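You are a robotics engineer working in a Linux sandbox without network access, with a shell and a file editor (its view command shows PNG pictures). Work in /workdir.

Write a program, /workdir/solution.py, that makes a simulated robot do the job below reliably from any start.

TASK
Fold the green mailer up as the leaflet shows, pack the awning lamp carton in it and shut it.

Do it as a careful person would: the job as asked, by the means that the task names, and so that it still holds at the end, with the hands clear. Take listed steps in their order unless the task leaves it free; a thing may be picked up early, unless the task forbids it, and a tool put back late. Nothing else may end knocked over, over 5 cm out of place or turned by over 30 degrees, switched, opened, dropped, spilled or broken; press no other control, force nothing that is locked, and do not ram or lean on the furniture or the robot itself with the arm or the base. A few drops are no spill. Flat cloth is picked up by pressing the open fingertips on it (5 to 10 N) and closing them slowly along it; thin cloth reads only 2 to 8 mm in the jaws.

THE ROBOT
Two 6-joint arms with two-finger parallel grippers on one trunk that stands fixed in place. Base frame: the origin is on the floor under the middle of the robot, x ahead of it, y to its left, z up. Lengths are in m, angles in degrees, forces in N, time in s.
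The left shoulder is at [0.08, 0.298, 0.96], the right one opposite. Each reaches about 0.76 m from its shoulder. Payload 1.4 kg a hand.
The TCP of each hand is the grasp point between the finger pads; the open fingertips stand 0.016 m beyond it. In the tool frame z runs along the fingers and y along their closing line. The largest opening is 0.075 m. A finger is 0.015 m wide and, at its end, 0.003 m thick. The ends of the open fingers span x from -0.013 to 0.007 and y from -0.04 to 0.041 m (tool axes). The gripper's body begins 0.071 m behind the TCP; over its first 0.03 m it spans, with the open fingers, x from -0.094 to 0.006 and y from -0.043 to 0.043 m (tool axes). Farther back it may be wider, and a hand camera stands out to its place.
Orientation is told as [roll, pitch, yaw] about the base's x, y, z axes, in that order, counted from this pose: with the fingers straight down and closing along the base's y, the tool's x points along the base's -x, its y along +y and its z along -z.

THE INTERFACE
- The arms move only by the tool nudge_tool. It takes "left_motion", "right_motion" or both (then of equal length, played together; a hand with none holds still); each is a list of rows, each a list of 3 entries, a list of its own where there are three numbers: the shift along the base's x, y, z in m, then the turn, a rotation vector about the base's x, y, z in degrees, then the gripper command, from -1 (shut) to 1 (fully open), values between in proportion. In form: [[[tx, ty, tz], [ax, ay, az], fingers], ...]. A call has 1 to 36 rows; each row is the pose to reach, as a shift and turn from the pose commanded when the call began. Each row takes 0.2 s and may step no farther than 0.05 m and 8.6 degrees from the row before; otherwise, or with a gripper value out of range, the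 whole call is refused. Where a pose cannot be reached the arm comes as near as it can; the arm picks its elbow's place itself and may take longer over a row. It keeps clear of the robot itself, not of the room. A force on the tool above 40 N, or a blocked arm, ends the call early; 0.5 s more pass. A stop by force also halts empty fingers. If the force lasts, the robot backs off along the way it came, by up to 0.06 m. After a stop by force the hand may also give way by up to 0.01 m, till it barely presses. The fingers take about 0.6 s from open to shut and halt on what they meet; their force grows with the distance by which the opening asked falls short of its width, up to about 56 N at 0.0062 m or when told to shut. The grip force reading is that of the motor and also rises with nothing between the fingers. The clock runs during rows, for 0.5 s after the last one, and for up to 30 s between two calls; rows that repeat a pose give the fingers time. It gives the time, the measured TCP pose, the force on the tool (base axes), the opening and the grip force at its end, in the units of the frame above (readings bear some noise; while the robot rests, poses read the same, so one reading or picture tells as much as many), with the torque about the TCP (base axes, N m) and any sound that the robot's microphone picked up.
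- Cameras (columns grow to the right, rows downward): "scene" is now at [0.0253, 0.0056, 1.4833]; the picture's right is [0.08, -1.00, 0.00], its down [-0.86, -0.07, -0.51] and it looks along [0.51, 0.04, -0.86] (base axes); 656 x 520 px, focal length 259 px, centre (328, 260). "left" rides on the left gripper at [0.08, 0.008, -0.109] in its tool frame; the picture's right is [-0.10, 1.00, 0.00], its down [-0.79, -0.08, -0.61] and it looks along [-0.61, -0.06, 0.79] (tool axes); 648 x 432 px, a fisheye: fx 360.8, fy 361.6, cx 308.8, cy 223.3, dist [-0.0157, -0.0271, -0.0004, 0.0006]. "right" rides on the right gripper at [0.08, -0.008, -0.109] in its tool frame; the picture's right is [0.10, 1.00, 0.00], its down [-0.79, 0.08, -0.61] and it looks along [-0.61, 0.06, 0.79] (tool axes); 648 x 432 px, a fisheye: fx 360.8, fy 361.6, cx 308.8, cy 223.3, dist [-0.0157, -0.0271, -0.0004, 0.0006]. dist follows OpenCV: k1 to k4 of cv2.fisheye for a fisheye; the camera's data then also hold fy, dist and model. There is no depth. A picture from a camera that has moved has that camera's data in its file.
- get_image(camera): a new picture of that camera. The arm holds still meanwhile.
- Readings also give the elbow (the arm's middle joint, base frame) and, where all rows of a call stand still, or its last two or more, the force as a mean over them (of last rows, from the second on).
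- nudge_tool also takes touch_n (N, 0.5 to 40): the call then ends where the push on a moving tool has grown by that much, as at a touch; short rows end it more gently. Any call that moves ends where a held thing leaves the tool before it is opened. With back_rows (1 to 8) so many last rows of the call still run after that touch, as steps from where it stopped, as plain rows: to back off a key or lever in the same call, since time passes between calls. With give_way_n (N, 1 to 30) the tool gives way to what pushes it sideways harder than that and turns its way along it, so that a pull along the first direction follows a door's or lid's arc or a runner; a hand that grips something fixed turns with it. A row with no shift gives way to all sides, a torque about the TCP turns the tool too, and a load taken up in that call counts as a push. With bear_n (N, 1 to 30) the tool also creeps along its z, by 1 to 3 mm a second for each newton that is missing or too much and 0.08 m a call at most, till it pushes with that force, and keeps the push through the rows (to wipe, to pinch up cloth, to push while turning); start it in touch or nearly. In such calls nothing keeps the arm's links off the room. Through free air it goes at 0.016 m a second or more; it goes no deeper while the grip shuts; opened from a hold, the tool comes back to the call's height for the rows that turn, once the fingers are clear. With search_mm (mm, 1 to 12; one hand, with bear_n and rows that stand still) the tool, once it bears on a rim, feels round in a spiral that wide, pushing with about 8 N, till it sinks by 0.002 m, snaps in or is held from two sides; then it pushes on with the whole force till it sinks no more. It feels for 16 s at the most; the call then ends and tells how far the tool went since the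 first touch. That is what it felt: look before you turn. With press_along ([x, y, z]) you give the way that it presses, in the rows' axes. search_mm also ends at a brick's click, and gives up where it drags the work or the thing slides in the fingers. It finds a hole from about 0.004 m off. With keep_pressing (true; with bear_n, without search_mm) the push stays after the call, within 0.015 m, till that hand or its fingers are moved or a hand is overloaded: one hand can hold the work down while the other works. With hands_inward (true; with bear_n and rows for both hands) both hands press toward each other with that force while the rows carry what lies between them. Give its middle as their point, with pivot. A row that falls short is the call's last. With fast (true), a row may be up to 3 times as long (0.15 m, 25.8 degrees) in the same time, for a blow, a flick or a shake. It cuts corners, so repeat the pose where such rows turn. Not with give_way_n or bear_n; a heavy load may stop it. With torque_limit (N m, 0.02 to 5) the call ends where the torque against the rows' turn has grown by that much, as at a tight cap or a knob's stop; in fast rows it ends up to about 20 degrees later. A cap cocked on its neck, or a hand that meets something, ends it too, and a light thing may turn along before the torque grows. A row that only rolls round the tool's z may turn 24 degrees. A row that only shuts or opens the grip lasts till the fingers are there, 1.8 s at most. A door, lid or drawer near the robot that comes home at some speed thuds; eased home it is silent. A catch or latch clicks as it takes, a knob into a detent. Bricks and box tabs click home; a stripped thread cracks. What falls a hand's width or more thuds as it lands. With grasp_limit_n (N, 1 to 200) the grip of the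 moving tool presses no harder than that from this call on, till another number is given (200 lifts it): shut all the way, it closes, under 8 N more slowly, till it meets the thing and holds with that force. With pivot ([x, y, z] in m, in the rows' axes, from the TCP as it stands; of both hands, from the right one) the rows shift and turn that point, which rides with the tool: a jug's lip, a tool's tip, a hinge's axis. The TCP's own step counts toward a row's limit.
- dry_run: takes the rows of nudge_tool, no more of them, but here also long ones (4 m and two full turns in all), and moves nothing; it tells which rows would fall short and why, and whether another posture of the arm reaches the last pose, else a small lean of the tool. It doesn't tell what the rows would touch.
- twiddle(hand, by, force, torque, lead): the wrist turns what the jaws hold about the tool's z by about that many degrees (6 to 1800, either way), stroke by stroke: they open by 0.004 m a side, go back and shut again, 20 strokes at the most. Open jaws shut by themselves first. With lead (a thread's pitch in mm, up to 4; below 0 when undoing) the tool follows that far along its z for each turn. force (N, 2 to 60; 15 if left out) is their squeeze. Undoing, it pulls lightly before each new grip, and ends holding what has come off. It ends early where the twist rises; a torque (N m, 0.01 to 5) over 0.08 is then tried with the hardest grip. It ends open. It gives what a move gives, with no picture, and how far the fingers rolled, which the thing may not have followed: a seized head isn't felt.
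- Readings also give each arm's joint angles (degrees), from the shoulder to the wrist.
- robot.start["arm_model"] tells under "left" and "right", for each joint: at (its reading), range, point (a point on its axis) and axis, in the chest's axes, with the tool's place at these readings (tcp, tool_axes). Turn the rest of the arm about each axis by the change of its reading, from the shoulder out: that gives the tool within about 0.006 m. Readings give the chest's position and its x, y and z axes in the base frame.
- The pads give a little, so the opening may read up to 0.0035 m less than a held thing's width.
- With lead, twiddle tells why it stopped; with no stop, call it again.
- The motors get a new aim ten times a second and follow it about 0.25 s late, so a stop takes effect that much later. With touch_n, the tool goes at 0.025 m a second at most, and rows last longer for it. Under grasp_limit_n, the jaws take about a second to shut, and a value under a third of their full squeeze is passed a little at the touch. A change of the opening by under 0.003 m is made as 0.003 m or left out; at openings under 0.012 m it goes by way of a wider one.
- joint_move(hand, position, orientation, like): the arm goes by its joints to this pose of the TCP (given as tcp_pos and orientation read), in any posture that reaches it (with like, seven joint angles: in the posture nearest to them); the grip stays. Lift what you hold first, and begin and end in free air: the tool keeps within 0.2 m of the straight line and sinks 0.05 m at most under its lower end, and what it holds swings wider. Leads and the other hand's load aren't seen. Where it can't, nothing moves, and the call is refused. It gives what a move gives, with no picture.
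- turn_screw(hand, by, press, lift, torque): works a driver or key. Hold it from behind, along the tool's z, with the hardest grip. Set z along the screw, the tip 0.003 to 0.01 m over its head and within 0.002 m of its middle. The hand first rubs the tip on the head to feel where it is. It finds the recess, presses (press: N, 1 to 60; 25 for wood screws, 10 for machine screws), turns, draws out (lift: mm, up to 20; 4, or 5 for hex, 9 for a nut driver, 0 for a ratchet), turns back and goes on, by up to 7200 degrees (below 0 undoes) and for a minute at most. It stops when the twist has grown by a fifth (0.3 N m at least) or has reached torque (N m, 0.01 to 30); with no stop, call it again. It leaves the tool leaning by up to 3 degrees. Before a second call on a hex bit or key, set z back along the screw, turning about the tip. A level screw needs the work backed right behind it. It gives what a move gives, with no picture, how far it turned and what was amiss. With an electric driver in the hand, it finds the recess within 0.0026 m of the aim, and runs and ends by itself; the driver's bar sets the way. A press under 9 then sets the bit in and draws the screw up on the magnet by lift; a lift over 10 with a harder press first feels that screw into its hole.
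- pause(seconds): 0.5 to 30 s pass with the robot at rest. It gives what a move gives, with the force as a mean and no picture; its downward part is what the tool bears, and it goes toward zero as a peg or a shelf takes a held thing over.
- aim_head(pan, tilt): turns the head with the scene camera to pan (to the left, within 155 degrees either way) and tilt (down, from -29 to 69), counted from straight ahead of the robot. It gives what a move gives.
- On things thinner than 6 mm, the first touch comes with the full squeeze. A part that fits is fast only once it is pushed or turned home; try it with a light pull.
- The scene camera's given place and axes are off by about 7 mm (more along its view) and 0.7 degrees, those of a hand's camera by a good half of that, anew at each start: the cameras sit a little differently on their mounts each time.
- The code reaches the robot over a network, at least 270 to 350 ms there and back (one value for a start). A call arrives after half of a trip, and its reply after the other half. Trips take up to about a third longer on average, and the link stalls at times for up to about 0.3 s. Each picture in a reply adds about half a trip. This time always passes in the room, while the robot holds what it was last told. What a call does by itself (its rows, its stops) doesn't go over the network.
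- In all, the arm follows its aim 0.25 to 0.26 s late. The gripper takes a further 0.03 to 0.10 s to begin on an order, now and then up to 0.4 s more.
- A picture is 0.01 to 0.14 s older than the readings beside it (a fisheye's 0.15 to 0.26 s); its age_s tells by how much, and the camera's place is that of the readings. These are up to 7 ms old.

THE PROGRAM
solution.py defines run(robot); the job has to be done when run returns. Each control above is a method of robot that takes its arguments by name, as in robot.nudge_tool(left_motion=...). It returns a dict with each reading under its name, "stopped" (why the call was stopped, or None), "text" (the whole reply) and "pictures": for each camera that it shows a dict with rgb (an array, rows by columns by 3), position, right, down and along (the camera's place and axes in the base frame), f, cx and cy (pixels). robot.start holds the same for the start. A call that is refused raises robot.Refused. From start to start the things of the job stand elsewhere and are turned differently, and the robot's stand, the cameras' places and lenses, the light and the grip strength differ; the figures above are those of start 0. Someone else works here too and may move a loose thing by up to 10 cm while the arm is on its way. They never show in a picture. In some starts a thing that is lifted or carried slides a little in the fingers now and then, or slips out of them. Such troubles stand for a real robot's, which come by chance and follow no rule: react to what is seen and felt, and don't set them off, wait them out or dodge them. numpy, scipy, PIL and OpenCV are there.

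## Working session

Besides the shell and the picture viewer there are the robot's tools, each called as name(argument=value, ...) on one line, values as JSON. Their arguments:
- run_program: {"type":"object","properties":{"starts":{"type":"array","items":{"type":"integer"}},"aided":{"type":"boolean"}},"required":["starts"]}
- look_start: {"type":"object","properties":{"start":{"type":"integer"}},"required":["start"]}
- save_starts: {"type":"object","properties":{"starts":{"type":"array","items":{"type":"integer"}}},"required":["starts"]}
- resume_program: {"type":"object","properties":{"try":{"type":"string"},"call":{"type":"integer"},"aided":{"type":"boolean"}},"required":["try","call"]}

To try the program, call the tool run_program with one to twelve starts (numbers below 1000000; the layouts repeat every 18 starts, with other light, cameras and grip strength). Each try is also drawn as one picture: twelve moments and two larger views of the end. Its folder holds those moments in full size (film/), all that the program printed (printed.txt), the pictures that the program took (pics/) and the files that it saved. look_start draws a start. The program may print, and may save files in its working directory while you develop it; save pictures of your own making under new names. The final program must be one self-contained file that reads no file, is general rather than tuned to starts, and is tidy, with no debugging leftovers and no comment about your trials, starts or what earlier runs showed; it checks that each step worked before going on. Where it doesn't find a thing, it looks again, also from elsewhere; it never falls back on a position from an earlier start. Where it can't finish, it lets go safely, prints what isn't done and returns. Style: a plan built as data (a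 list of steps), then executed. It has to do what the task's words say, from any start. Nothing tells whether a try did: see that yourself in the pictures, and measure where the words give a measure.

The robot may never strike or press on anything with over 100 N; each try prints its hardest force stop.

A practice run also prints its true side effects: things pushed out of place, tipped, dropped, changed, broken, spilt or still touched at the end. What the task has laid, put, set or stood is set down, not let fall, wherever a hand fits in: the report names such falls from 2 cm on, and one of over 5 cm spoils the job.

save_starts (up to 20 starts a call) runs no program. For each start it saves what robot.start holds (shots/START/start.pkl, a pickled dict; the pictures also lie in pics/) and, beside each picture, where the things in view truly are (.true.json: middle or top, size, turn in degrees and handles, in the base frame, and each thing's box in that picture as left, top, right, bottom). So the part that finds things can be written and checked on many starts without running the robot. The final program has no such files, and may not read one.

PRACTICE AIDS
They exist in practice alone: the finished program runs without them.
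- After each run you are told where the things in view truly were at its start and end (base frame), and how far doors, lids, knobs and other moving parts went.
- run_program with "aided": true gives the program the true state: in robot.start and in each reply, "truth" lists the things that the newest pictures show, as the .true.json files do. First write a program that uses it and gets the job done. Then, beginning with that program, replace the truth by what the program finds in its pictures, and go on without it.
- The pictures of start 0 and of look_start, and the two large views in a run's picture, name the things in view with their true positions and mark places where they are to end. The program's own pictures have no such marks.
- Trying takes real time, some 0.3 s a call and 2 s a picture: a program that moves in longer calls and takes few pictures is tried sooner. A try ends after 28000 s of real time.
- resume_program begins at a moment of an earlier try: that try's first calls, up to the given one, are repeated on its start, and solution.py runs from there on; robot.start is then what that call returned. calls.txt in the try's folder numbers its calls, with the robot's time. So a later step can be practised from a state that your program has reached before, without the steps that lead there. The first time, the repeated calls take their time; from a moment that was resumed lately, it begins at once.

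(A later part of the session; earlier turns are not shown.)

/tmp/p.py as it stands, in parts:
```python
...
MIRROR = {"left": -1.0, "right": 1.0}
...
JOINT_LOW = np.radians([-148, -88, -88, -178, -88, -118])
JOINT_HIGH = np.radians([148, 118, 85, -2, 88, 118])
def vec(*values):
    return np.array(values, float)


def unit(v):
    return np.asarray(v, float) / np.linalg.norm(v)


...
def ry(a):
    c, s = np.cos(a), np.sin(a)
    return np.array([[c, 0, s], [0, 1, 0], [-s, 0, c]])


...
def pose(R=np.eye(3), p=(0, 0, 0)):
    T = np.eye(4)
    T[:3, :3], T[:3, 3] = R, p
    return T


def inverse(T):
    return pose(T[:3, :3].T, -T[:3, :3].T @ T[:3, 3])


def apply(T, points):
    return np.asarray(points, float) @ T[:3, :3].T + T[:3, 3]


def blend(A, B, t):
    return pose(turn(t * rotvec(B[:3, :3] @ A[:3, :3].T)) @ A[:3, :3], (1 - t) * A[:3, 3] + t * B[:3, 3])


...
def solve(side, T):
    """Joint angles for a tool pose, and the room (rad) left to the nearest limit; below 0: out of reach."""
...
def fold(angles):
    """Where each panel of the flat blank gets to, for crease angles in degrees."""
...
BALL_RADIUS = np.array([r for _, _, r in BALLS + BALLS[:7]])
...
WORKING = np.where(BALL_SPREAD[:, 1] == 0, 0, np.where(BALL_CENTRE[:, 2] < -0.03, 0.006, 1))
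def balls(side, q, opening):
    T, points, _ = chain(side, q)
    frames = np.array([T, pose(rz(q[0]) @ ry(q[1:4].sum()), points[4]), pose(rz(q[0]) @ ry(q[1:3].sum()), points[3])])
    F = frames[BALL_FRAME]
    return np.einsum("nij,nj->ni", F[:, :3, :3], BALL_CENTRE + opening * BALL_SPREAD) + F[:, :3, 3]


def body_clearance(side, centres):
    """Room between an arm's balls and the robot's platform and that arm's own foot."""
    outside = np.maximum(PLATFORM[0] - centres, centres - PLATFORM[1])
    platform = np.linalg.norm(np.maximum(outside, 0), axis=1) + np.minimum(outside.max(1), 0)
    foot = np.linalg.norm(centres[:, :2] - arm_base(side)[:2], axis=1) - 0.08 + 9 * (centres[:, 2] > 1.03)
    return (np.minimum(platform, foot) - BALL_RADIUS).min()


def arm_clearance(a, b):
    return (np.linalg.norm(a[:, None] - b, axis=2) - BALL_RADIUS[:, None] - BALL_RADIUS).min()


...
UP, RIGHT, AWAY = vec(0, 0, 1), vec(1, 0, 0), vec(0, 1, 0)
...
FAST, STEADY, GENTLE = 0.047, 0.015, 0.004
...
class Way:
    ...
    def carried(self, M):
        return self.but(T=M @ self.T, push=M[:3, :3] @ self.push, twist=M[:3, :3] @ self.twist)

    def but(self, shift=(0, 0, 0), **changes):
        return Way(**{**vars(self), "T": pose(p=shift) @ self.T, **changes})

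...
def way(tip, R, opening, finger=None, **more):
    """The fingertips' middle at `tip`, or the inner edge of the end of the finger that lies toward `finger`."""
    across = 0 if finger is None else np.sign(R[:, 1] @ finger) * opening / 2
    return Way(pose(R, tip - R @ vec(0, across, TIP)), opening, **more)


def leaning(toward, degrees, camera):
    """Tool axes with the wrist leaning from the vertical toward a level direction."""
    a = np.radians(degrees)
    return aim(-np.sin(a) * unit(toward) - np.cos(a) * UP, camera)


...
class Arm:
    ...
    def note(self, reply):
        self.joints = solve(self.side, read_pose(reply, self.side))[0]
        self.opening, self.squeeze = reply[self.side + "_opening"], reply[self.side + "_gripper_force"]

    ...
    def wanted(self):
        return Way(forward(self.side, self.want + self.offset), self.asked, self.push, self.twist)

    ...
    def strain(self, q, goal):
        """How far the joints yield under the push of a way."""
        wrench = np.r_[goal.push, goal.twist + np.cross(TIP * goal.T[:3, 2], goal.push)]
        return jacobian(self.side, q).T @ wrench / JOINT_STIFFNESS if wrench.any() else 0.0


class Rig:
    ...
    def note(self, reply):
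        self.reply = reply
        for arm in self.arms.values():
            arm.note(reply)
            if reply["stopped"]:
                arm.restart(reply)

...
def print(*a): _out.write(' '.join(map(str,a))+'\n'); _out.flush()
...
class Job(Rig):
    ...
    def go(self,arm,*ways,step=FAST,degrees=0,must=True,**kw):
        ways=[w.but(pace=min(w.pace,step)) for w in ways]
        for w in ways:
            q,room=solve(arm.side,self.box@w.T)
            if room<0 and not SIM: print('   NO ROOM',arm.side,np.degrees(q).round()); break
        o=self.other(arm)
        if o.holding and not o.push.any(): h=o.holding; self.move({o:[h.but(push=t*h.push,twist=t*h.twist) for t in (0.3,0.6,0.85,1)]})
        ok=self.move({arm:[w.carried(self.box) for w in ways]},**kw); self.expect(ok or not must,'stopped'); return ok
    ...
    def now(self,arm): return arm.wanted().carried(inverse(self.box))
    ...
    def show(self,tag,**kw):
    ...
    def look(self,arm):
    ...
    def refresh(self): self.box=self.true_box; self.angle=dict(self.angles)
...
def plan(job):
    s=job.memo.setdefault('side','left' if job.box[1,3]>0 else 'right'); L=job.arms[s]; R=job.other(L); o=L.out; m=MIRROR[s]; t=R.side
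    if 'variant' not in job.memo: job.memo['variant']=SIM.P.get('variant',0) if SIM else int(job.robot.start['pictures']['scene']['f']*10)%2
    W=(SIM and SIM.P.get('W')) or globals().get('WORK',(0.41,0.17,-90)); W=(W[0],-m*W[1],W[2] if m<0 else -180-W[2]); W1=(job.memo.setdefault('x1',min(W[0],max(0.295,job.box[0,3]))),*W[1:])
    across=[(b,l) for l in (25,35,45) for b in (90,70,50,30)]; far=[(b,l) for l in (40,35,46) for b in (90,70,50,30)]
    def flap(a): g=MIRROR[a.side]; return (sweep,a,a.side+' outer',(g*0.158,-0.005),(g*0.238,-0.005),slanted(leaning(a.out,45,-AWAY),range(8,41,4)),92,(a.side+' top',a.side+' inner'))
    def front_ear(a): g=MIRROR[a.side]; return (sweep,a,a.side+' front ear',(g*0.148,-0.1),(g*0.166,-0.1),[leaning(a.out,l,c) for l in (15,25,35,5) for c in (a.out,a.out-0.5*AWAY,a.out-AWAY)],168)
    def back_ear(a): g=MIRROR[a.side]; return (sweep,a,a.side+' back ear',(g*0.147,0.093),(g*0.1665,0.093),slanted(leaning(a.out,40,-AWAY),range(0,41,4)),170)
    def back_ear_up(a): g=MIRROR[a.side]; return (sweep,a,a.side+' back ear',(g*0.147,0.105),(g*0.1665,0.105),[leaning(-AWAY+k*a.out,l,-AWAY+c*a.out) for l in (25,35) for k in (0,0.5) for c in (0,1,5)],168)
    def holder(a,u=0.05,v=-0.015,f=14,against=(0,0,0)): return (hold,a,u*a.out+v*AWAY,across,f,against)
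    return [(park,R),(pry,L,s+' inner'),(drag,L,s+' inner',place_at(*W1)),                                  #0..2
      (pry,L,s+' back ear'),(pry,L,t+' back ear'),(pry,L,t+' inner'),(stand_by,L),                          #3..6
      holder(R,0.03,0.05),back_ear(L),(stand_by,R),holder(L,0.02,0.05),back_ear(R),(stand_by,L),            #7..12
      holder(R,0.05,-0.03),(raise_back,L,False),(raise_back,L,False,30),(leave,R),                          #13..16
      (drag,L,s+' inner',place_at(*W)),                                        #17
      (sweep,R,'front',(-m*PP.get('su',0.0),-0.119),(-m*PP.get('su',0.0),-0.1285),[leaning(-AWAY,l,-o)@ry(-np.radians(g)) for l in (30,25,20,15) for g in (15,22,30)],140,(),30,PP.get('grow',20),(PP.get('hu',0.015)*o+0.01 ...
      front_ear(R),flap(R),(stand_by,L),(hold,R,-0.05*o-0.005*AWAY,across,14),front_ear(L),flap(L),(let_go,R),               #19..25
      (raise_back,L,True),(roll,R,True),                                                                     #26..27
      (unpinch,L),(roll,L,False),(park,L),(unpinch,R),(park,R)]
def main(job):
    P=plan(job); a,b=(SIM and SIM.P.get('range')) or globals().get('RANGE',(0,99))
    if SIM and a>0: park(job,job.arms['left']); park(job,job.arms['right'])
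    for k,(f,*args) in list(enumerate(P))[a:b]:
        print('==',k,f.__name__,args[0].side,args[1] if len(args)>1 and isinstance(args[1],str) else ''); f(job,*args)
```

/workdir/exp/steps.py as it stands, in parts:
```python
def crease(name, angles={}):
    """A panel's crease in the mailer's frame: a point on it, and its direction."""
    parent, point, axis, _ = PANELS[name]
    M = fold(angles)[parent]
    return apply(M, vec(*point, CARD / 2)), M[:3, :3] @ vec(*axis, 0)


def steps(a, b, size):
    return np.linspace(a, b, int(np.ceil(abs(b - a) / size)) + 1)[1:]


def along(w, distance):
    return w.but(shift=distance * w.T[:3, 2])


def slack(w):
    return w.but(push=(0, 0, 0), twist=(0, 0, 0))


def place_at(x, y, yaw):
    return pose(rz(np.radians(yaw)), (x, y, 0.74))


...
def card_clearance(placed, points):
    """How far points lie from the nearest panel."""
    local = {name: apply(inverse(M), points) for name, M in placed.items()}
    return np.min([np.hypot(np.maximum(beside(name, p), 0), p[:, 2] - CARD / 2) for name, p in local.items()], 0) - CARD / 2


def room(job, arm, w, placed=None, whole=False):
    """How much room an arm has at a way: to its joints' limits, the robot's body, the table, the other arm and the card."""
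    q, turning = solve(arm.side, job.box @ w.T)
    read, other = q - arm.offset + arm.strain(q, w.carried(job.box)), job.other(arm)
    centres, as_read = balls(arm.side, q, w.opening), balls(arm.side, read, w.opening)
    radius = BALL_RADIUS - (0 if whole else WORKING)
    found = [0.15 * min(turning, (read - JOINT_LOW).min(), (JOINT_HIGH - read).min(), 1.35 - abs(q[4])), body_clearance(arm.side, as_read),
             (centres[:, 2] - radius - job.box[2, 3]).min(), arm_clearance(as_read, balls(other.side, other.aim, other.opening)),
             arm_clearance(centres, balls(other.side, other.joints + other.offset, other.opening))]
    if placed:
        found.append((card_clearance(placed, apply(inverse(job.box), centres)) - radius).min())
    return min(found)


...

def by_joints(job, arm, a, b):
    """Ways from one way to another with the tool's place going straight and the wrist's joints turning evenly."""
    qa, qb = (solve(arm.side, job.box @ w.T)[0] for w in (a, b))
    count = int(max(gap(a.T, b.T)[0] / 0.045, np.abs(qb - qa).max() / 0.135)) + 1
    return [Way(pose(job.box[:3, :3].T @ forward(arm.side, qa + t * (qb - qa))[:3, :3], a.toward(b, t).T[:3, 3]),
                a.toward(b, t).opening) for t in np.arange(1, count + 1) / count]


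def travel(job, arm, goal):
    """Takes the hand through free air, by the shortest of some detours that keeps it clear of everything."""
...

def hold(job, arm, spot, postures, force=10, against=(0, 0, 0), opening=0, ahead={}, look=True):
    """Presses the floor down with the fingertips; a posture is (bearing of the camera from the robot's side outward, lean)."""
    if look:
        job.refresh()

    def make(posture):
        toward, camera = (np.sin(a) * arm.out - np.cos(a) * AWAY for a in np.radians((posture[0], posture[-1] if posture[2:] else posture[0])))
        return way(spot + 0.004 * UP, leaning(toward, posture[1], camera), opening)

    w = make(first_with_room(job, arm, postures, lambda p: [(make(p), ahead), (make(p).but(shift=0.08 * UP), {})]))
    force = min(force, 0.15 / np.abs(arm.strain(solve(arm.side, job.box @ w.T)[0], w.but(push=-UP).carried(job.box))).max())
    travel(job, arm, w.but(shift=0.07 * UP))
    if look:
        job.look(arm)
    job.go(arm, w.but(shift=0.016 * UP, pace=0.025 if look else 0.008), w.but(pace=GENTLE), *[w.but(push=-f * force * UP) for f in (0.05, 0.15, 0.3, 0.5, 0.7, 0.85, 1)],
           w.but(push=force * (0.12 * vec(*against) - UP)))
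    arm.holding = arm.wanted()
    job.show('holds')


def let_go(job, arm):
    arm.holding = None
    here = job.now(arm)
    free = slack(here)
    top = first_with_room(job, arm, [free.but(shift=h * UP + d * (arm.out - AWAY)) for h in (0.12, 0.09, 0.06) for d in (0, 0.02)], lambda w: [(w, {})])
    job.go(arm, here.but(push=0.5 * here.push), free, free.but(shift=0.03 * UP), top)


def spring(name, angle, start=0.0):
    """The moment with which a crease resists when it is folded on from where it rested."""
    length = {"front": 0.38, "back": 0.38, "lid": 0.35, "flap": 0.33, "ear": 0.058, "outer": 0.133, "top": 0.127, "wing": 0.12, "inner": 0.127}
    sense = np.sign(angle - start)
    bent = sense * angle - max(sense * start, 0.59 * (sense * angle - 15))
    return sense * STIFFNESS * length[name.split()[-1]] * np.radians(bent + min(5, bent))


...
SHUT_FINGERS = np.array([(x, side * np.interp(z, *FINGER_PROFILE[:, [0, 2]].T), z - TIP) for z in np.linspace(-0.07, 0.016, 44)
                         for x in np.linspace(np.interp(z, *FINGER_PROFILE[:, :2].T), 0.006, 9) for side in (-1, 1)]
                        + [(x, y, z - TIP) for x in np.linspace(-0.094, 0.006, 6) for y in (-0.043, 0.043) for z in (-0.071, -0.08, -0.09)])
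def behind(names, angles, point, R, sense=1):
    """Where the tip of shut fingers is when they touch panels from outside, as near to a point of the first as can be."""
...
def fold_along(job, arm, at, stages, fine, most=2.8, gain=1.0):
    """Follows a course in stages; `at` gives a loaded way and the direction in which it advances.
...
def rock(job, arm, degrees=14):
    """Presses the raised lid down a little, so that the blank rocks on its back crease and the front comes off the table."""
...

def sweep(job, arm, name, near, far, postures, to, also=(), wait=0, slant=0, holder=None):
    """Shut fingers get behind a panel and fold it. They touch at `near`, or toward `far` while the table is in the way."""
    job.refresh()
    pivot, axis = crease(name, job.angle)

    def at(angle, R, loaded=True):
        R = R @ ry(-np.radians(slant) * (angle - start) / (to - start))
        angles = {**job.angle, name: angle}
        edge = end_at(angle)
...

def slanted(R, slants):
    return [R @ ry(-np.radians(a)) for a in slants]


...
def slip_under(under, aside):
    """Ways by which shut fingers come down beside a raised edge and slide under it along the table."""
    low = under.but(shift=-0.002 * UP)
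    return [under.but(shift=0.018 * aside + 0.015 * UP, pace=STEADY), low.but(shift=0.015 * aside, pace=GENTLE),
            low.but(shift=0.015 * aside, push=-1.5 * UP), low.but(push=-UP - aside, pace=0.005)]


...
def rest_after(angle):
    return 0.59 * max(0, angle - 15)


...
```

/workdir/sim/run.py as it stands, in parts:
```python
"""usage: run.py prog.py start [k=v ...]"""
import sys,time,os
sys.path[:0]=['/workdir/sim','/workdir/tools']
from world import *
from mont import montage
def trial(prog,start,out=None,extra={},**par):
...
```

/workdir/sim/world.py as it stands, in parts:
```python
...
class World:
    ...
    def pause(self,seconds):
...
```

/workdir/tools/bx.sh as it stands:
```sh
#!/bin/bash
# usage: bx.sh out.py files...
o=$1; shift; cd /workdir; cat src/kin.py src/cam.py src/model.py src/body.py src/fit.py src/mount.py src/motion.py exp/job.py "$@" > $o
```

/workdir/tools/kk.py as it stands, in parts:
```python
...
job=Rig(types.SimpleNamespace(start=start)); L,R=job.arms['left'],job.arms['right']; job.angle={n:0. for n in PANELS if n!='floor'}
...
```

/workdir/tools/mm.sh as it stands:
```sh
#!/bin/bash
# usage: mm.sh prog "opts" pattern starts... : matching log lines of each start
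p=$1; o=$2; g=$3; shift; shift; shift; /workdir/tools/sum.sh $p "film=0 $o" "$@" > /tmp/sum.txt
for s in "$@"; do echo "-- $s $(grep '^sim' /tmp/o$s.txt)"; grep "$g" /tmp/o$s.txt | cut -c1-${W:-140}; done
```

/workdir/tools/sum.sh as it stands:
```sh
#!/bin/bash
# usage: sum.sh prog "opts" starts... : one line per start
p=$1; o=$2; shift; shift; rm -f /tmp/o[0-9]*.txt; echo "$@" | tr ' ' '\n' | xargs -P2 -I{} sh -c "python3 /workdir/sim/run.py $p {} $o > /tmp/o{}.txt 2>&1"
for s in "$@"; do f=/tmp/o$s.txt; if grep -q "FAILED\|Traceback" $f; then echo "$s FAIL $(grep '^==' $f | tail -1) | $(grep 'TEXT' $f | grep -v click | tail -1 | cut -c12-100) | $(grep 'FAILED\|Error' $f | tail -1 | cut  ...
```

```bash
cd /workdir; cat > /tmp/s1.py <<'E'
SIM=None
exec(open('/workdir/tools/kk.py').read())
import itertools,sys
job.angle.update({"back":42,"left back ear":90,"right back ear":90,"left inner":20,"right inner":16})
def state(arm,w):
    q,turning=solve(arm.side,job.box@w.T); st=arm.strain(q,w.carried(job.box)); st=st+np.zeros(6); c=q+st
    return dict(true=balls(arm.side,q,0),cmd=balls(arm.side,c,0),lim=min(turning,(c-JOINT_LOW).min(),(JOINT_HIGH-c).min(),1.35-abs(q[4])),strain=np.abs(st).max())
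def own(arm,S,ang):
    r=BALL_RADIUS-WORKING
    return min(0.15*S['lim'],body_clearance(arm.side,S['cmd']),(S['true'][:,2]-r-0.74).min()+0.01,(card_clearance(fold({**job.angle,**ang}),apply(inverse(job.box),S['true']))-r).min()+0.008)
for y in (0.17,0.21):
  job.box=place_at(0.41,y,-90)
  for A,B in ((L,R),(R,L)):
    sw=[]
    for u,l0,l1,g0,g1 in itertools.product((-0.04,0,0.04),(15,25),(0,15,30),(0,15,30),(20,35,50)):
        if g1<g0: continue
        Ss=[];rm=9
        for a in (33,60,90,115,140):
            t=(a-33)/107; Rr=leaning(-AWAY,l0+(l1-l0)*t,A.out)@ry(-np.radians(g0+(g1-g0)*t)); an={'front':a}
            tip,n=behind(['front'],{**job.angle,**an},vec(u,-0.119,0),Rr); pivot,axis=crease('front')
            w=way(tip,Rr,0,push=n*1.2*spring('front',a)/0.052); S=state(A,w); Ss.append(S); rm=min(rm,own(A,S,an))
            if a==33: rm=min(rm,own(A,state(A,way(vec(u,-0.137,0.02),Rr,0)),{}))
        if rm>0.012: sw.append(((u,l0,l1,g0,g1),Ss,rm,max(S['strain'] for S in Ss)))
    ho=[]
    for u,v,b,l,c in itertools.product((-0.06,-0.03,0,0.03,0.06),(0.014,),(50,70,90,110,130),(15,25,35,45),(-40,0,40)):
        tw,cam=(np.sin(a)*B.out-np.cos(a)*AWAY for a in np.radians((b,b+c)))
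        w=way(vec(u,v,0.004),leaning(tw,l,cam),0,push=-UP-0.2*AWAY); f=min(22,0.15/state(B,w)['strain']); w=w.but(push=f*w.push); S=state(B,w); rm=own(B,S,{'front':140})
        if rm>0.012: ho.append(((u,v,b,l,c),S,rm,f))
    res=[]
    for (ks,Ss,rs,st),(kh,H,rh,f) in itertools.product(sw,ho):
        if abs(ks[0]-kh[0])>0.041: continue
        m=min(rs,rh)
        for S in Ss[::-1]:
            m=min(m,arm_clearance(S['cmd'],H['cmd']),arm_clearance(S['true'],H['true']))
            if m<0.005: break
        if m>0.005: res.append((round(min(m,0.022)*1e3+f*0.8-abs(ks[0]-kh[0])*200-30*st,1),round(m*1e3),round(f),round(st,2),ks,kh))
    res.sort(reverse=True); print(y,A.side,len(sw),len(ho),len(res)); [print('  ',r) for r in res[:6]]
E
time python3 /tmp/s1.py 2>&1 | sed 's/np.float64//g'
```

```text
0.17 left 87 79 662
   ((33.5), 28, 19, (0.12), (0, 25, 30, 0, 35), (0, 0.014, 90, 35, -40))
   ((33.3), 24, 19, (0.12), (0, 15, 30, 0, 35), (0, 0.014, 90, 35, -40))
   ((33.2), 28, 19, (0.13), (0, 15, 30, 15, 35), (0, 0.014, 90, 35, -40))
   ((33.2), 23, 19, (0.13), (0, 15, 30, 30, 35), (0, 0.014, 90, 35, -40))
   ((32.0), 21, 19, (0.12), (0, 25, 30, 15, 35), (0, 0.014, 90, 35, -40))
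   ((29.4), 18, 19, (0.12), (0, 25, 30, 15, 20), (0, 0.014, 90, 35, -40))
0.17 right 83 165 774
   ((34.9), 22, 22, (0.09), (0.04, 25, 30, 15, 50), (0.03, 0.014, 70, 35, -40))
   ((34.4), 21, 20, (0.09), (0, 25, 30, 15, 35), (0, 0.014, 70, 45, -40))
   ((34.1), 21, 22, (0.09), (0.04, 15, 30, 30, 35), (0.03, 0.014, 70, 35, -40))
   ((33.8), 22, 21, (0.08), (0.04, 25, 30, 15, 35), (0.03, 0.014, 70, 45, -40))
   ((33.8), 21, 22, (0.1), (0.04, 15, 30, 30, 50), (0.03, 0.014, 70, 35, -40))
   ((33.7), 22, 21, (0.09), (0.04, 15, 30, 15, 35), (0.03, 0.014, 70, 45, -40))
0.21 left 72 46 375
   ((27.6), 20, 19, (0.13), (0.04, 15, 30, 30, 35), (0.06, 0.014, 70, 25, -40))
   ((27.3), 22, 12, (0.13), (0, 25, 30, 0, 35), (0, 0.014, 70, 45, -40))
   ((27.0), 22, 12, (0.14), (0, 15, 30, 15, 35), (0, 0.014, 70, 45, -40))
   ((27.0), 18, 19, (0.11), (0.04, 25, 30, 0, 20), (0.03, 0.014, 110, 45, 0))
   ((26.9), 18, 19, (0.12), (0.04, 25, 30, 15, 20), (0.03, 0.014, 110, 45, 0))
   ((26.8), 18, 19, (0.12), (0.04, 25, 30, 0, 35), (0.03, 0.014, 110, 45, 0))
0.21 right 54 157 624
   ((33.8), 22, 19, (0.09), (0, 15, 30, 30, 35), (0, 0.014, 70, 45, -40))
   ((33.8), 21, 22, (0.09), (0.04, 25, 30, 15, 50), (0.03, 0.014, 70, 35, -40))
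   ((33.1), 20, 22, (0.09), (0.04, 25, 30, 15, 50), (0.03, 0.014, 90, 35, -40))
   ((32.9), 22, 20, (0.09), (0.04, 25, 30, 15, 35), (0.03, 0.014, 70, 45, -40))
   ((32.8), 22, 20, (0.09), (0.04, 25, 30, 15, 50), (0.03, 0.014, 70, 45, -40))
   ((32.8), 22, 20, (0.09), (0.04, 15, 30, 30, 35), (0.03, 0.014, 70, 45, -40))
real	0m13.357s
user	0m13.479s
sys	0m0.076s
```

```bash
cd /workdir; python3 - <<'E'
s=open('exp/steps.py').read()
a=s.index('def room(job'); b=s.index('def by_joints')
s=s[:a]+'''def postures_of(job, arm, w):
    """The joint angles that an arm truly has at a way, and those that it is told."""
    q = solve(arm.side, job.box @ w.T)[0]
    return q, q - arm.offset + arm.strain(q, w.carried(job.box))


def room(job, arm, w, placed=None, whole=False, partner=None):
    """How much room an arm has at a way: to its joints' limits, the robot's body, the table, the other arm and the card."""
    other, turning = job.other(arm), solve(arm.side, job.box @ w.T)[1]
    q, told = postures_of(job, arm, w)
    centres, as_told = balls(arm.side, q, w.opening), balls(arm.side, told, w.opening)
    theirs = postures_of(job, other, partner) if partner else (other.joints + other.offset, other.aim)
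    radius = BALL_RADIUS - (0 if whole else WORKING)
    found = [0.15 * min(turning, (told - JOINT_LOW).min(), (JOINT_HIGH - told).min(), 1.35 - abs(q[4])), body_clearance(arm.side, as_told),
             (centres[:, 2] - radius - job.box[2, 3]).min(),
             *[arm_clearance(a, balls(other.side, b, (partner or other).opening)) for a, b in zip((centres, as_told), theirs)]]
    if placed:
        found.append((card_clearance(placed, apply(inverse(job.box), centres)) - radius).min())
    return min(found)


def best_of(options, rooms_of, need=0.012):
    """The first option that leaves room enough everywhere, else the one that leaves most."""
    best, most = None, -np.inf
    for k, option in enumerate(options):
        least = np.inf
        for free in rooms_of(option):
            least = min(least, free)
            if least <= most:
                break
        if least > most:
            best, most, index = option, least, k
        if most >= need:
            break
    if index or most < need: print('   option', index, 'of', len(options), round(most, 3))
    return best


def first_with_room(job, arm, options, make, need=0.012):
    """`make` gives an option's ways, each with the crease angles that have changed by then."""
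    return best_of(options, lambda o: (room(job, arm, w, fold({**job.angle, **angles})) for w, angles in make(o)), need)


'''+s[b:]
a=s.index('def hold(job'); b=s.index('def let_go')
s=s[:a]+'''def holding(job, arm, spot, posture, force, against=(0, 0, 0)):
    """Shut fingers that press on the floor, no harder than the joints bear.
    A posture is the wrist's bearing (from the robot's side outward), its lean, and the camera's bearing."""
    toward, camera = (np.sin(a) * arm.out - np.cos(a) * AWAY for a in np.radians((posture[0], posture[2])))
    w = way(spot + 0.004 * UP, leaning(toward, posture[1], camera), 0, push=vec(*against) - UP)
    return w.but(push=w.push * min(force, 0.15 / np.abs(arm.strain(solve(arm.side, job.box @ w.T)[0], w.carried(job.box))).max()))


def bear_down(job, arm, w, pace=0.025):
    job.go(arm, slack(w).but(shift=0.016 * UP, pace=pace), slack(w).but(pace=GENTLE),
           *[w.but(push=f * w.push * UP) for f in (0.05, 0.15, 0.3, 0.5, 0.7, 0.85)], w)
    arm.holding = arm.wanted()
    job.show('holds')


def hold(job, arm, spot, postures, force=10):
    """Presses the floor down with the fingertips."""
    job.refresh()
    w = first_with_room(job, arm, [holding(job, arm, spot, p, force) for p in postures], lambda w: [(w, {}), (slack(w).but(shift=0.08 * UP), {})])
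    travel(job, arm, slack(w).but(shift=0.07 * UP))
    job.look(arm)
    bear_down(job, arm, w)


'''+s[b:]
a=s.index('def sweep(job'); b=s.index('def slanted')
s=s[:a]+'''class Sweep:
    """The course of shut fingers that fold a panel from behind. They touch at `near`, or toward `far` while the table
    is in the way, and turn from the first of two postures to the last."""

    def __init__(self, job, names, near, far, start, to, postures):
        self.angle, self.names, self.near, self.far = dict(job.angle), names, vec(*near, 0), vec(*far, 0)
        self.start, self.to, self.postures = start, to, [pose(R) for R in postures]
        M = self.placed(start)[names[0]]
        outward = M[:3, :3] @ unit(self.far - self.near)
        self.flat = M[2, 2] > 0.8
        self.aside = unit(outward * (1, 1, 0)) if self.flat else unit(0.6 * outward - M[:3, 2] * (1, 1, 0))

    def angles(self, angle):
        return {**self.angle, self.names[0]: angle}

    def placed(self, angle):
        return fold(self.angles(angle))

    def end(self, angle):
        return apply(self.placed(angle)[self.names[-1]], self.far)

    def at(self, angle, loaded=True):
        R = blend(self.postures[0], self.postures[-1], max(0, angle - self.start) / (self.to - self.start))[:3, :3]
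        lowest = 0.005 + (0.85 * (self.end(min(angle, 60)) - self.end(self.start))[2] if angle < 90 and self.flat else 0)
        for t in np.linspace(0, 1, 25):
            tip, normal = behind(self.names, self.angles(angle), self.near + t * (self.far - self.near), R)
            if tip[2] >= lowest:
                break
        on_edge = np.clip(normal @ R[:, 2] / -0.3, 0, 1)
        toward = unit(normal - 0.65 * on_edge * (normal @ R[:, 2]) * R[:, 2])
        pivot, axis = crease(self.names[0], self.angle)
        lever = max(np.cross(tip + on_edge * (self.end(angle) - tip) - pivot, toward) @ axis, 0.03)
        moment = spring(self.names[0], angle, self.angle[self.names[0]])
        return way(np.maximum(tip, (-1, -1, 0.004)), R, 0, push=loaded * toward * moment / lever)

    def samples(self):
        return [(self.at(a), self.angles(a)) for a in np.linspace(self.to, self.start, 5)]

    def follow(self, job, arm, approach, wait=0):
        job.go(arm, *approach, *map(self.at, steps(self.start, self.start + 20, 7)), step=0.015)
        job.show('started')
        fold_along(job, arm, lambda a: (self.at(a), unit(self.at(a).push)), [self.start + 20, *np.arange(self.to, self.start + 40, -35)[::-1]], 7)
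        job.show('swept')
        if wait:
            job.note(job.robot.pause(seconds=wait))
        rest = rest_after(self.to) - 10
        free = self.at(rest, False)
        job.go(arm, *[self.at(a, False) for a in steps(self.to, rest, 25)], along(free, -0.03).but(shift=0.01 * UP), along(free, -0.04).but(shift=0.06 * UP), step=0.02)
        job.show('left')


def sweep(job, arm, name, near, far, postures, to, also=(), wait=0):
    """Shut fingers get behind a panel and fold it."""
    job.refresh()
    course = first_with_room(job, arm, [Sweep(job, (name, *also), near, far, job.angle[name], to, [R]) for R in postures], lambda c: [
        *c.samples(), *[(c.at(c.start).but(shift=0.018 * c.aside + h * UP), {}) for h in (0, 0.05)]])
    under, aside = course.at(course.start, False), course.aside
    travel(job, arm, under.but(shift=0.018 * aside + 0.05 * UP))
    job.look(arm)
    approach = [under.but(shift=a * aside + b * UP, pace=c) for a, b, c in ((0.018, 0.015, STEADY), (0.013, 0.003, GENTLE), (0, 0, 0.006))]
    course.follow(job, arm, slip_under(under, aside) if course.flat else approach, wait)


def raise_front(job, arm, to=140, start=33):
    """While the other hand rocks the blank backward, the fingers get under the front wall; then the other hand
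    presses the floor down, and they fold the wall over."""
    job.refresh()
    helper, s = job.other(arm), MIRROR[arm.side]

    def course_of(u, lean, first, last):
        return Sweep(job, ["front"], (s * u, -0.119), (s * u, -0.1285), start, to,
                     [leaning(-AWAY, a, arm.out) @ ry(-np.radians(g)) for a, g in ((lean, first), (30, last))])

    def entry(c):
        R = c.postures[0][:3, :3]
        tips = [behind(c.names, c.angles(start), c.far + d * AWAY, R)[0] for d in np.arange(0, 0.06, 0.001)]
        return way(min(tips, key=lambda tip: abs((tip + SHUT_FINGERS @ R.T)[:, 2].min() - 0.001)), R, 0)

    def rooms_of(option):
        c, press = option
        yield room(job, helper, press, c.placed(to), partner=c.at(to))
        yield from (room(job, arm, w, fold(angles), partner=press) for w, angles in c.samples())
        yield from (room(job, arm, entry(c).but(shift=-0.024 * AWAY + h * UP), partner=press) for h in (0.01, 0.05))

    course, press = best_of([(course_of(u, lean, *slants), holding(job, helper, vec(s * (u - 0.008), 0.014, 0), posture, 21, -0.15 * AWAY))
                             for lean in (22, 15, 8) for u in (0.03, 0.0) for slants in ((20, 42), (28, 50), (15, 35))
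                             for posture in ((70, 35, 30), (70, 44, 30), (90, 38, 50))], rooms_of, 0.015)
    under = entry(course)
    travel(job, arm, under.but(shift=-0.024 * AWAY + 0.05 * UP))
    job.look(arm)
    back_up = rock(job, helper)
    job.go(arm, under.but(shift=-0.024 * AWAY + 0.01 * UP), under.but(shift=0.006 * UP, pace=0.008), under.but(shift=-0.001 * UP, pace=GENTLE),
           *[under.but(shift=-0.001 * UP, push=t * (2.5 * AWAY - 4 * UP)) for t in (0.3, 0.7, 1)], step=0.015)
    job.show('under')
    job.go(helper, *back_up, step=0.008)
    travel(job, helper, slack(press).but(shift=0.07 * UP))
    bear_down(job, helper, press, 0.008)
    course.follow(job, arm, [job.now(arm).toward(course.at(start), t) for t in (0.3, 0.6, 1)], 30)


'''+s[b:]
open('exp/steps.py','w').write(s)
s=open('exp/m6.py').read()
a=s.index("      (sweep,R,'front'"); b=s.index("      front_ear(R),flap(R)")
s=s[:a]+"      (raise_front,R),   #18\n"+s[b:]
s=s.replace("across=[(b,l) for","across=[(b,l,b) for").replace("; far=[(b,l) for l in (40,35,46) for b in (90,70,50,30)]","").replace("f=14,against=(0,0,0)): return (hold,a,u*a.out+v*AWAY,across,f,against)","f=14): return (hold,a,u*a.out+v*AWAY,across,f)")
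open('exp/m6.py','w').write(s)
E
tools/bx.sh /tmp/p.py exp/steps.py exp/m6.py; for x in .41; do tools/mm.sh /tmp/p.py "err=0.0015 st=f place=[$x,.17,-90] range=[18,19]" "option\|rocked\|under\|holds\|stage\|] left\|FAIL\|TEXT\|spare\|Error" 5 7 8 9; done
```

```text
-- 5 sim 74 real 9 {'k': 1.2, 'mu_f': 0.59, 'mu_c': 0.46, 'sett': 0.59}
[9] rocked 18s @413,170,-90 tilt(14, 16) l[-52,153,51]w0 r[33,-147,55]w0 back=40 lid=6 flap=4 LBE=90 LI=20 RBE=91 RI=16
[10] under 22s @413,170,-90 tilt(15, 17) l[-52,153,50]w0 r[29,-122,3]w0 
[13] holds 31s @415,168,-89 l[21,13,6]w0 r[24,-125,3]w0 front=16 lid=-1
[15] stage 36s @416,168,-89 l[22,12,6]w0 r[20,-94,43]w0 front=63
[16] stage 37s @418,168,-88 l[21,12,6]w0 r[21,-94,42]w0 
[17] stage 38s @426,167,-87 l[21,4,6]w0 r[21,-83,47]w0 front=76
[18] stage 40s @426,168,-87 l[22,4,6]w0 r[21,-45,41]w0 front=126
[20] left 73s @426,170,-87 l[21,0,6]w0 r[39,-129,136]w0 front=75
-- 7 sim 75 real 7 {'k': 1.11, 'mu_f': 0.61, 'mu_c': 0.48, 'sett': 0.58}
[9] rocked 20s @412,170,-90 tilt(14, 16) l[-49,156,47]w0 r[40,-153,47]w0 back=39 LBE=90 LI=20 RBE=91 RI=16
[10] under 24s @413,170,-90 tilt(12, 13) l[-49,156,48]w0 r[31,-123,3]w0 
[13] holds 33s @415,168,-89 l[23,13,6]w0 r[27,-125,3]w0 front=15
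[15] stage 37s @414,168,-89 l[23,13,6]w0 r[23,-92,45]w0 front=65
[16] stage 39s @416,168,-89 l[23,13,6]w0 r[23,-93,44]w0 back=42
[17] stage 40s @423,168,-87 l[23,6,6]w0 r[24,-79,49]w0 front=80
[18] stage 42s @422,168,-87 l[23,6,6]w0 r[24,-42,40]w0 front=130
[20] left 75s @423,168,-87 l[22,3,6]w0 r[40,-127,137]w0 front=78
-- 8 sim 76 real 8 {'k': 0.96, 'mu_f': 0.62, 'mu_c': 0.45, 'sett': 0.6}
[9] rocked 20s @413,170,-90 tilt(15, 17) l[-51,154,49]w0 r[59,-149,40]w0 back=38 lid=8 flap=6 LBE=90 LI=20 RBE=91 RI=16
[10] under 24s @414,170,-90 tilt(14, 16) l[-51,154,49]w0 r[34,-123,3]w0 
[13] holds 33s @415,168,-89 l[23,14,6]w0 r[29,-125,3]w0 front=16 lid=-1 flap=2
[15] stage 38s @416,168,-89 l[23,13,6]w0 r[26,-93,45]w0 front=65
[16] stage 39s @418,168,-88 l[23,13,6]w0 r[26,-92,45]w0 
[17] stage 40s @429,168,-85 l[22,1,6]w0 r[28,-79,50]w0 front=76
[18] stage 42s @429,167,-85 l[21,1,6]w0 r[29,-42,41]w0 front=128
[20] left 75s @425,168,-85 l[20,-2,6]w0 r[37,-128,138]w0 front=78
-- 9 sim 73 real 8 {'k': 1.24, 'mu_f': 0.52, 'mu_c': 0.47, 'sett': 0.6}
[9] rocked 18s @414,170,-90 tilt(16, 18) l[-51,151,48]w0 r[38,-132,59]w0 back=40 lid=8 flap=5 LBE=90 LI=20 RBE=91 RI=16
[10] under 22s @414,170,-90 tilt(17, 19) l[-51,151,48]w0 r[32,-122,3]w0 
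[13] holds 31s @416,167,-88 l[22,9,6]w0 r[26,-125,3]w0 front=15 lid=-1
[15] stage 35s @415,167,-88 l[22,9,6]w0 r[22,-94,44]w0 front=63
[16] stage 37s @418,167,-88 l[22,9,6]w0 r[23,-94,43]w0 flap=2
[17] stage 38s @423,166,-87 l[22,3,6]w0 r[23,-81,49]w0 front=78
[18] stage 40s @423,167,-87 l[22,3,6]w0 r[23,-44,41]w0 front=127
[20] left 73s @422,169,-87 l[21,0,6]w0 r[39,-126,139]w0 front=77
```

```bash
cd /workdir; python3 - <<'E'
s=open('exp/steps.py').read()
s=s.replace("tips = [behind(c.names, c.angles(start), c.far + d * AWAY, R)[0] for d","tips = [behind(c.names, c.angles(start + 9), c.far + d * AWAY, R)[0] for d")
open('exp/steps.py','w').write(s)
E
tools/bx.sh /tmp/p.py exp/steps.py exp/m6.py; cat > /tmp/cut.py <<'E'
_follow=Sweep.follow
def follow(self,job,*a,**k):
    SIM.cut=(14,1,-0.07,['right'],['floor','front']); _follow(self,job,*a,**k)
Sweep.follow=follow
E
sed 's/^def main/exec(open("\/tmp\/cut.py").read())\ndef main/' /tmp/p.py > /tmp/q.py; python3 sim/run.py /tmp/q.py 8 film=0 st=f place=[.41,.17,-90] range=[18,19] contacts=1 | cut -c1-170; python3 - <<'E'
E
```

```text
== 18 raise_front right 
[9] rocked 20s @413,170,-90 tilt(14, 17) l[-50,153,49]w0 r[59,-143,40]w0 back=38 lid=7 flap=5 LBE=90 LI=20 RBE=91 RI=16
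       L4|lid:2.1 floor|table:1.1 flap|leaflet:0.9 L outer|table:0.5
[10] under 24s @415,170,-90 tilt(13, 15) l[-50,153,50]w0 r[30,-123,3]w0 
       R4|table:6.0 L4|lid:1.7 floor|table:1.5 front|R5:1.0 flap|leaflet:0.9 L outer|table:0.6
[13] holds 33s @417,168,-89 l[24,10,6]w0 r[26,-125,3]w0 front=15 lid=-2 flap=2
       floor|L4:22.9 floor|table:9.9 R4|table:9.3 R outer|table:6.6 front|R4:5.8 L outer|table:5.7 front|R1:4.9 front|table:1.9
[14] started 35s @416,168,-89 l[24,10,6]w0 r[25,-109,41]w0 front=49
       floor|L4:24.4 floor|table:10.2 R outer|table:6.6 L outer|table:6.1 front|R1:3.5
[15] stage 37s @418,168,-89 l[24,7,6]w0 r[23,-78,52]w0 front=82
       floor|L4:23.1 floor|table:10.0 R outer|table:6.7 front|R1:6.6 L outer|table:5.7
      to 105 short 9.7 model 7.2 gain 1.0 missing 2.4 dq [-3.  0.  0. -3.  6. -3.] [-6.4, 5.4, 2.3]
[16] stage 39s @418,168,-88 l[24,7,6]w0 r[23,-74,52]w0 front=88
       floor|L4:22.8 floor|table:9.7 front|R1:6.8 R outer|table:6.6 L outer|table:5.4
      to 105 short 5.8 model 7.2 gain 1.25 missing 1.4 dq [-3.  0. -0. -3.  7. -3.] [-6.8, 5.0, 2.2]
[17] stage 41s @418,168,-88 l[24,7,6]w0 r[24,-39,40]w0 front=133 back=41
       floor|L4:23.0 floor|table:13.9 R outer|table:10.9 front|R1:10.4 L outer|table:6.4 floor|L front ear:3.7 floor|R front ear:3.7 L front ear|L outer:2.4 R front ear|R
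      to 140 short -0.8 model 9.0 gain 1.43 missing -0.2 dq [-3.  4.  3.  4.  4. -1.] [-5.9, 7.4, 12.0]
[17] swept 41s @418,168,-88 l[24,7,6]w0 r[24,-39,40]w0 
       floor|L4:23.0 floor|table:13.9 R outer|table:10.9 front|R1:10.4 L outer|table:6.4 floor|L front ear:3.7 floor|R front ear:3.7 L front ear|L outer:2.4 R front ear|R
[19] left 74s @418,166,-88 l[22,5,6]w0 r[40,-119,138]w0 front=82
       floor|L4:23.5 floor|table:10.7 R outer|table:7.8 L outer|table:5.6

sim 74 real 5 {'k': 0.96, 'mu_f': 0.62, 'mu_c': 0.45, 'sett': 0.6}
```

View /workdir/out/cut.png

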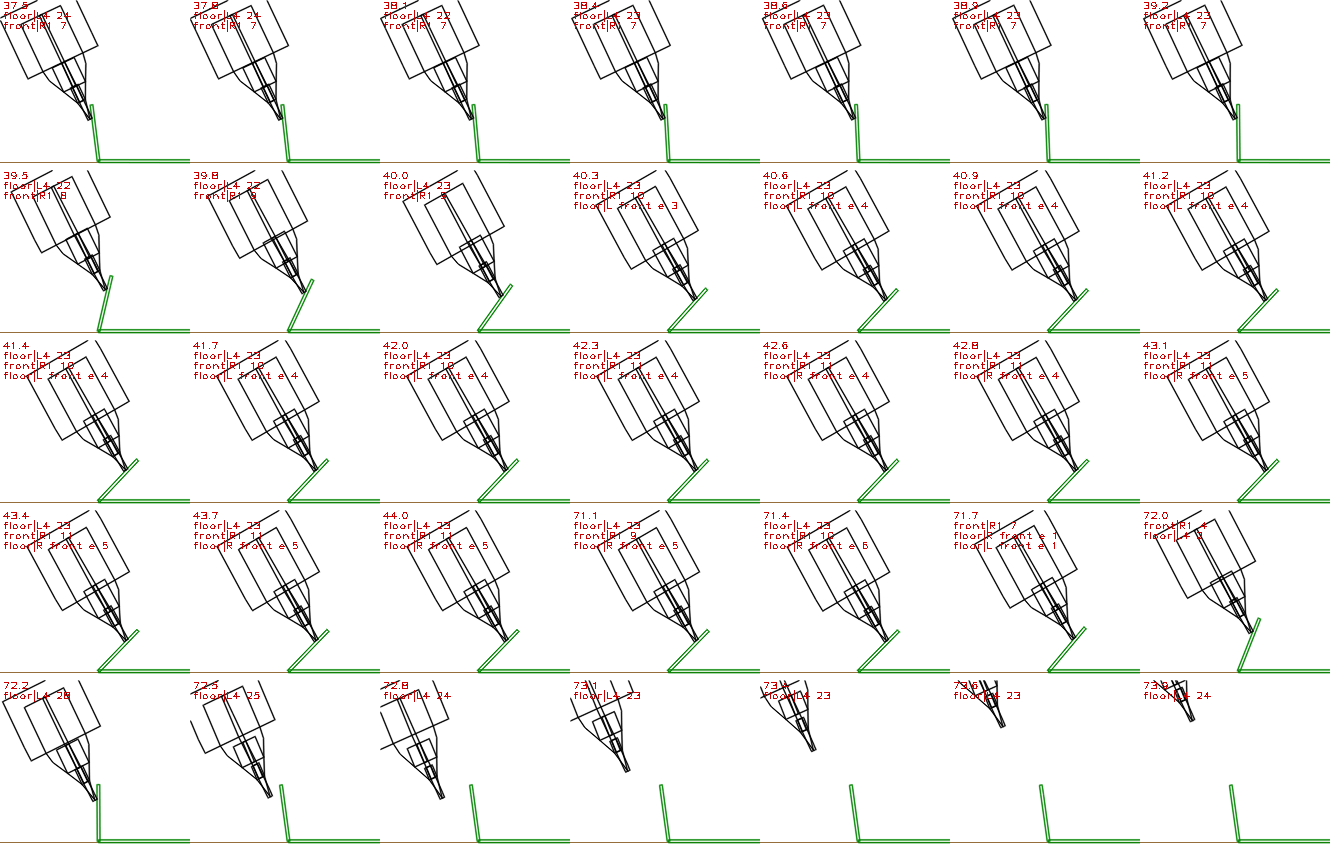

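```bash
cd /workdir; sed -i 's/for lean in (22, 15, 8)/for lean in (29, 22, 15)/' exp/steps.py; tools/bx.sh /tmp/p.py exp/steps.py exp/m6.py; sed -i 's/_follow(self,job,\*a,\*\*k)/_follow(self,job,*a,**k); SIM.cuts=SIM.cuts[:21]/' /tmp/cut.py; sed 's/^def main/exec(open("\/tmp\/cut.py").read())\ndef main/' /tmp/p.py > /tmp/q.py; python3 sim/run.py /tmp/q.py 5 film=0 err=0.0015 st=f place=[.41,.17,-90] range=[18,19] contacts=1 | cut -c1-170
```

```text
== 18 raise_front right 
[9] rocked 18s @413,170,-90 tilt(14, 16) l[-52,153,51]w0 r[33,-137,56]w0 back=40 lid=6 flap=4 LBE=90 LI=20 RBE=91 RI=16
       L4|lid:2.2 floor|table:1.1 flap|leaflet:1.0 L outer|table:0.5
[10] under 22s @415,170,-90 tilt(13, 15) l[-52,153,51]w0 r[28,-118,3]w0 
       R4|table:6.9 L4|lid:1.7 floor|table:1.4 flap|leaflet:0.9 front|R5:0.7 L outer|table:0.6
[13] holds 31s @417,168,-89 l[22,11,6]w0 r[23,-121,3]w0 front=18 lid=-1
       floor|L4:22.3 floor|table:9.8 R4|table:8.5 front|R4:7.5 R outer|table:6.4 L outer|table:5.8 front|table:0.5
[14] started 33s @417,168,-89 l[22,10,6]w0 r[24,-112,36]w0 front=43
       floor|L4:23.8 floor|table:9.7 L outer|table:6.2 R outer|table:5.9 front|R1:4.0
[15] stage 36s @420,168,-89 l[22,7,6]w0 r[22,-79,49]w0 front=81
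       floor|L4:24.3 floor|table:12.2 front|R1:8.5 R outer|table:8.4 L outer|table:6.7
      to 105 short 8.0 model 7.2 gain 1.0 missing 2.0 dq [-3.  0.  0. -4.  4. -3.] [-6.9, 7.7, 3.3]
[16] stage 38s @420,170,-89 l[24,7,6]w0 r[23,-43,41]w0 front=128
       floor|table:23.6 floor|L4:22.5 front|R1:12.3 R outer|table:4.4 L outer|table:4.4 floor|R front ear:0.4 floor|L front ear:0.4
      to 140 short 4.1 model 9.0 gain 1.25 missing 1.2 dq [-3.  4.  2.  2.  4. -2.] [-7.5, 4.5, 13.5]
[16] swept 38s @420,170,-89 l[24,7,6]w0 r[23,-43,41]w0 
       floor|table:23.6 floor|L4:22.5 front|R1:12.3 R outer|table:4.4 L outer|table:4.4 floor|R front ear:0.4 floor|L front ear:0.4
[18] left 71s @421,170,-89 l[24,5,6]w0 r[44,-124,135]w0 front=77
       floor|L4:23.7 floor|table:17.8 L outer|table:3.4 R outer|table:3.2

sim 71 real 8 {'k': 1.2, 'mu_f': 0.59, 'mu_c': 0.46, 'sett': 0.59}
```

View /workdir/out/cut.png

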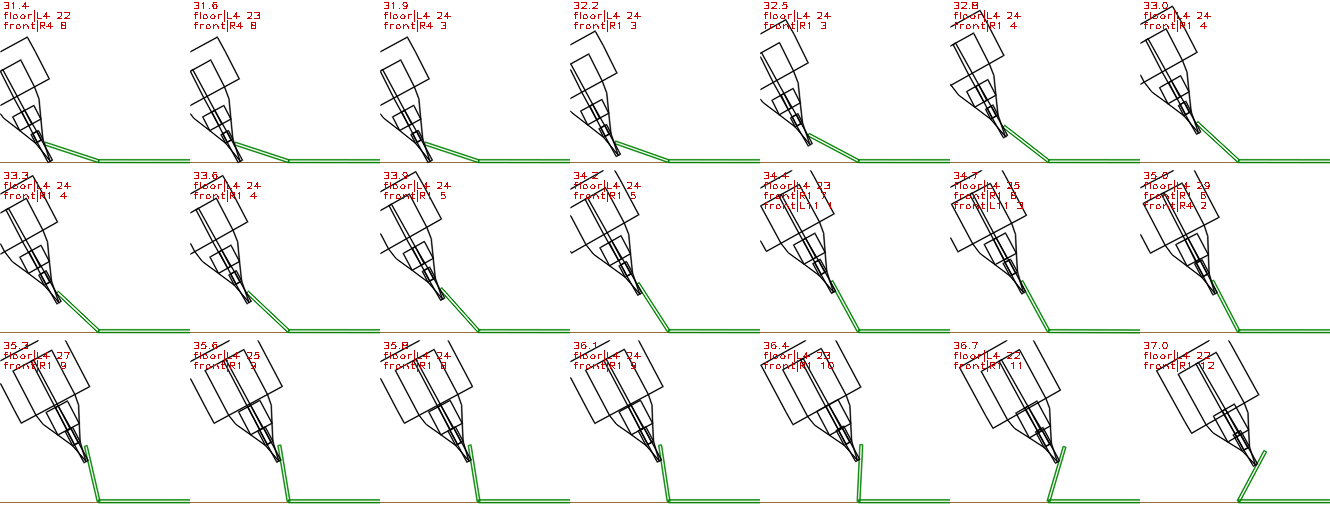

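```bash
cd /workdir; python3 - <<'E'
s=open('exp/steps.py').read()
s=s.replace("        yield room(job, helper, press, c.placed(to), partner=c.at(to))\n","        yield from (room(job, helper, press, c.placed(a), partner=c.at(to)) for a in (to, 110, 90, 75, 60))\n")
s=s.replace("for posture in ((70, 35, 30), (70, 44, 30), (90, 38, 50))]","for posture in ((80, 30, 60), (90, 35, 90), (70, 35, 70), (90, 44, 90), (80, 25, 40))]")
open('exp/steps.py','w').write(s)
E
tools/bx.sh /tmp/p.py exp/steps.py exp/m6.py; for y in .17 .21; do tools/mm.sh /tmp/p.py "err=0.0015 st=f place=[.41,$y,-90] range=[18,19]" "option\|holds\|swept\|] left\|FAIL\|TEXT\|spare\|Error" 5 7 8 9; done
```

```text
-- 5 sim 71 real 6 {'k': 1.2, 'mu_f': 0.59, 'mu_c': 0.46, 'sett': 0.59}
   option 19 of 90 0.012
[13] holds 31s @417,168,-89 l[-9,10,6]w0 r[-6,-121,3]w0 front=19 lid=-1
[16] swept 37s @438,169,-88 l[-9,-12,5]w0 r[14,-73,5]w0 
[18] left 70s @449,172,-84 l[-9,-25,5]w0 r[2,-153,135]w0 front=44
-- 7 sim 72 real 6 {'k': 1.11, 'mu_f': 0.61, 'mu_c': 0.48, 'sett': 0.58}
   option 19 of 90 0.012
[13] holds 32s @422,169,-89 l[-7,6,5]w0 r[-2,-121,3]w0 front=18
[16] swept 39s @444,171,-87 l[-9,-21,5]w0 r[20,-76,5]w0 
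[18] left 72s @450,174,-82 l[-9,-30,5]w0 r[2,-155,136]w0 front=38
-- 8 sim 73 real 6 {'k': 0.96, 'mu_f': 0.62, 'mu_c': 0.45, 'sett': 0.6}
   option 19 of 90 0.012
[13] holds 33s @418,168,-89 l[-8,11,6]w0 r[-1,-121,3]w0 front=19 lid=-1 flap=2
[16] swept 39s @418,170,-89 l[-6,10,5]w0 r[0,-38,44]w0 
[18] left 72s @429,169,-88 l[-12,-13,5]w0 r[14,-131,137]w0 front=72 back=41
-- 9 sim 70 real 6 {'k': 1.24, 'mu_f': 0.52, 'mu_c': 0.47, 'sett': 0.6}
   option 19 of 90 0.012
[13] holds 30s @433,170,-90 l[-8,-11,5]w0 r[-1,-131,5]w0 front=0 back=42 lid=-2
[16] swept 37s @428,170,-90 l[-8,-12,5]w0 r[30,-39,15]w0 
[18] left 70s @425,171,-89 l[-8,-12,5]w0 r[16,-129,138]w0 
-- 5 sim 71 real 5 {'k': 1.2, 'mu_f': 0.59, 'mu_c': 0.46, 'sett': 0.59}
   option 19 of 90 0.012
[13] holds 31s @417,208,-89 l[-9,10,6]w0 r[-6,-121,3]w0 front=19 lid=-1
[16] swept 38s @439,210,-88 l[-9,-13,5]w0 r[13,-74,5]w0 
[18] left 71s @452,213,-83 l[-8,-26,5]w0 r[1,-156,135]w0 front=40
-- 7 sim 73 real 4 {'k': 1.11, 'mu_f': 0.61, 'mu_c': 0.48, 'sett': 0.58}
   option 4 of 90 0.012
[13] holds 33s @421,209,-88 l[23,5,5]w0 r[27,-121,3]w0 front=18
[16] swept 39s @420,212,-89 l[26,5,5]w0 r[27,-38,48]w0 
[18] left 72s @420,212,-89 l[27,3,5]w0 r[49,-125,136]w0 front=77
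-- 8 sim 73 real 6 {'k': 0.96, 'mu_f': 0.62, 'mu_c': 0.45, 'sett': 0.6}
   option 19 of 90 0.012
[13] holds 33s @418,209,-89 l[-8,11,6]w0 r[-1,-121,3]w0 front=20 lid=-1 flap=2
[16] swept 39s @417,210,-89 l[-6,11,5]w0 r[0,-38,43]w0 
[18] left 73s @428,209,-88 l[-11,-11,5]w0 r[16,-130,137]w0 front=73
-- 9 sim 71 real 6 {'k': 1.24, 'mu_f': 0.52, 'mu_c': 0.47, 'sett': 0.6}
   option 19 of 90 0.012
[13] holds 31s @433,210,-91 l[-8,-11,5]w0 r[-1,-131,5]w0 front=0 back=42 lid=-2
[16] swept 37s @429,210,-90 l[-8,-12,5]w0 r[33,-37,11]w0 
[18] left 70s @425,210,-89 l[-8,-12,5]w0 r[17,-129,138]w0 
```

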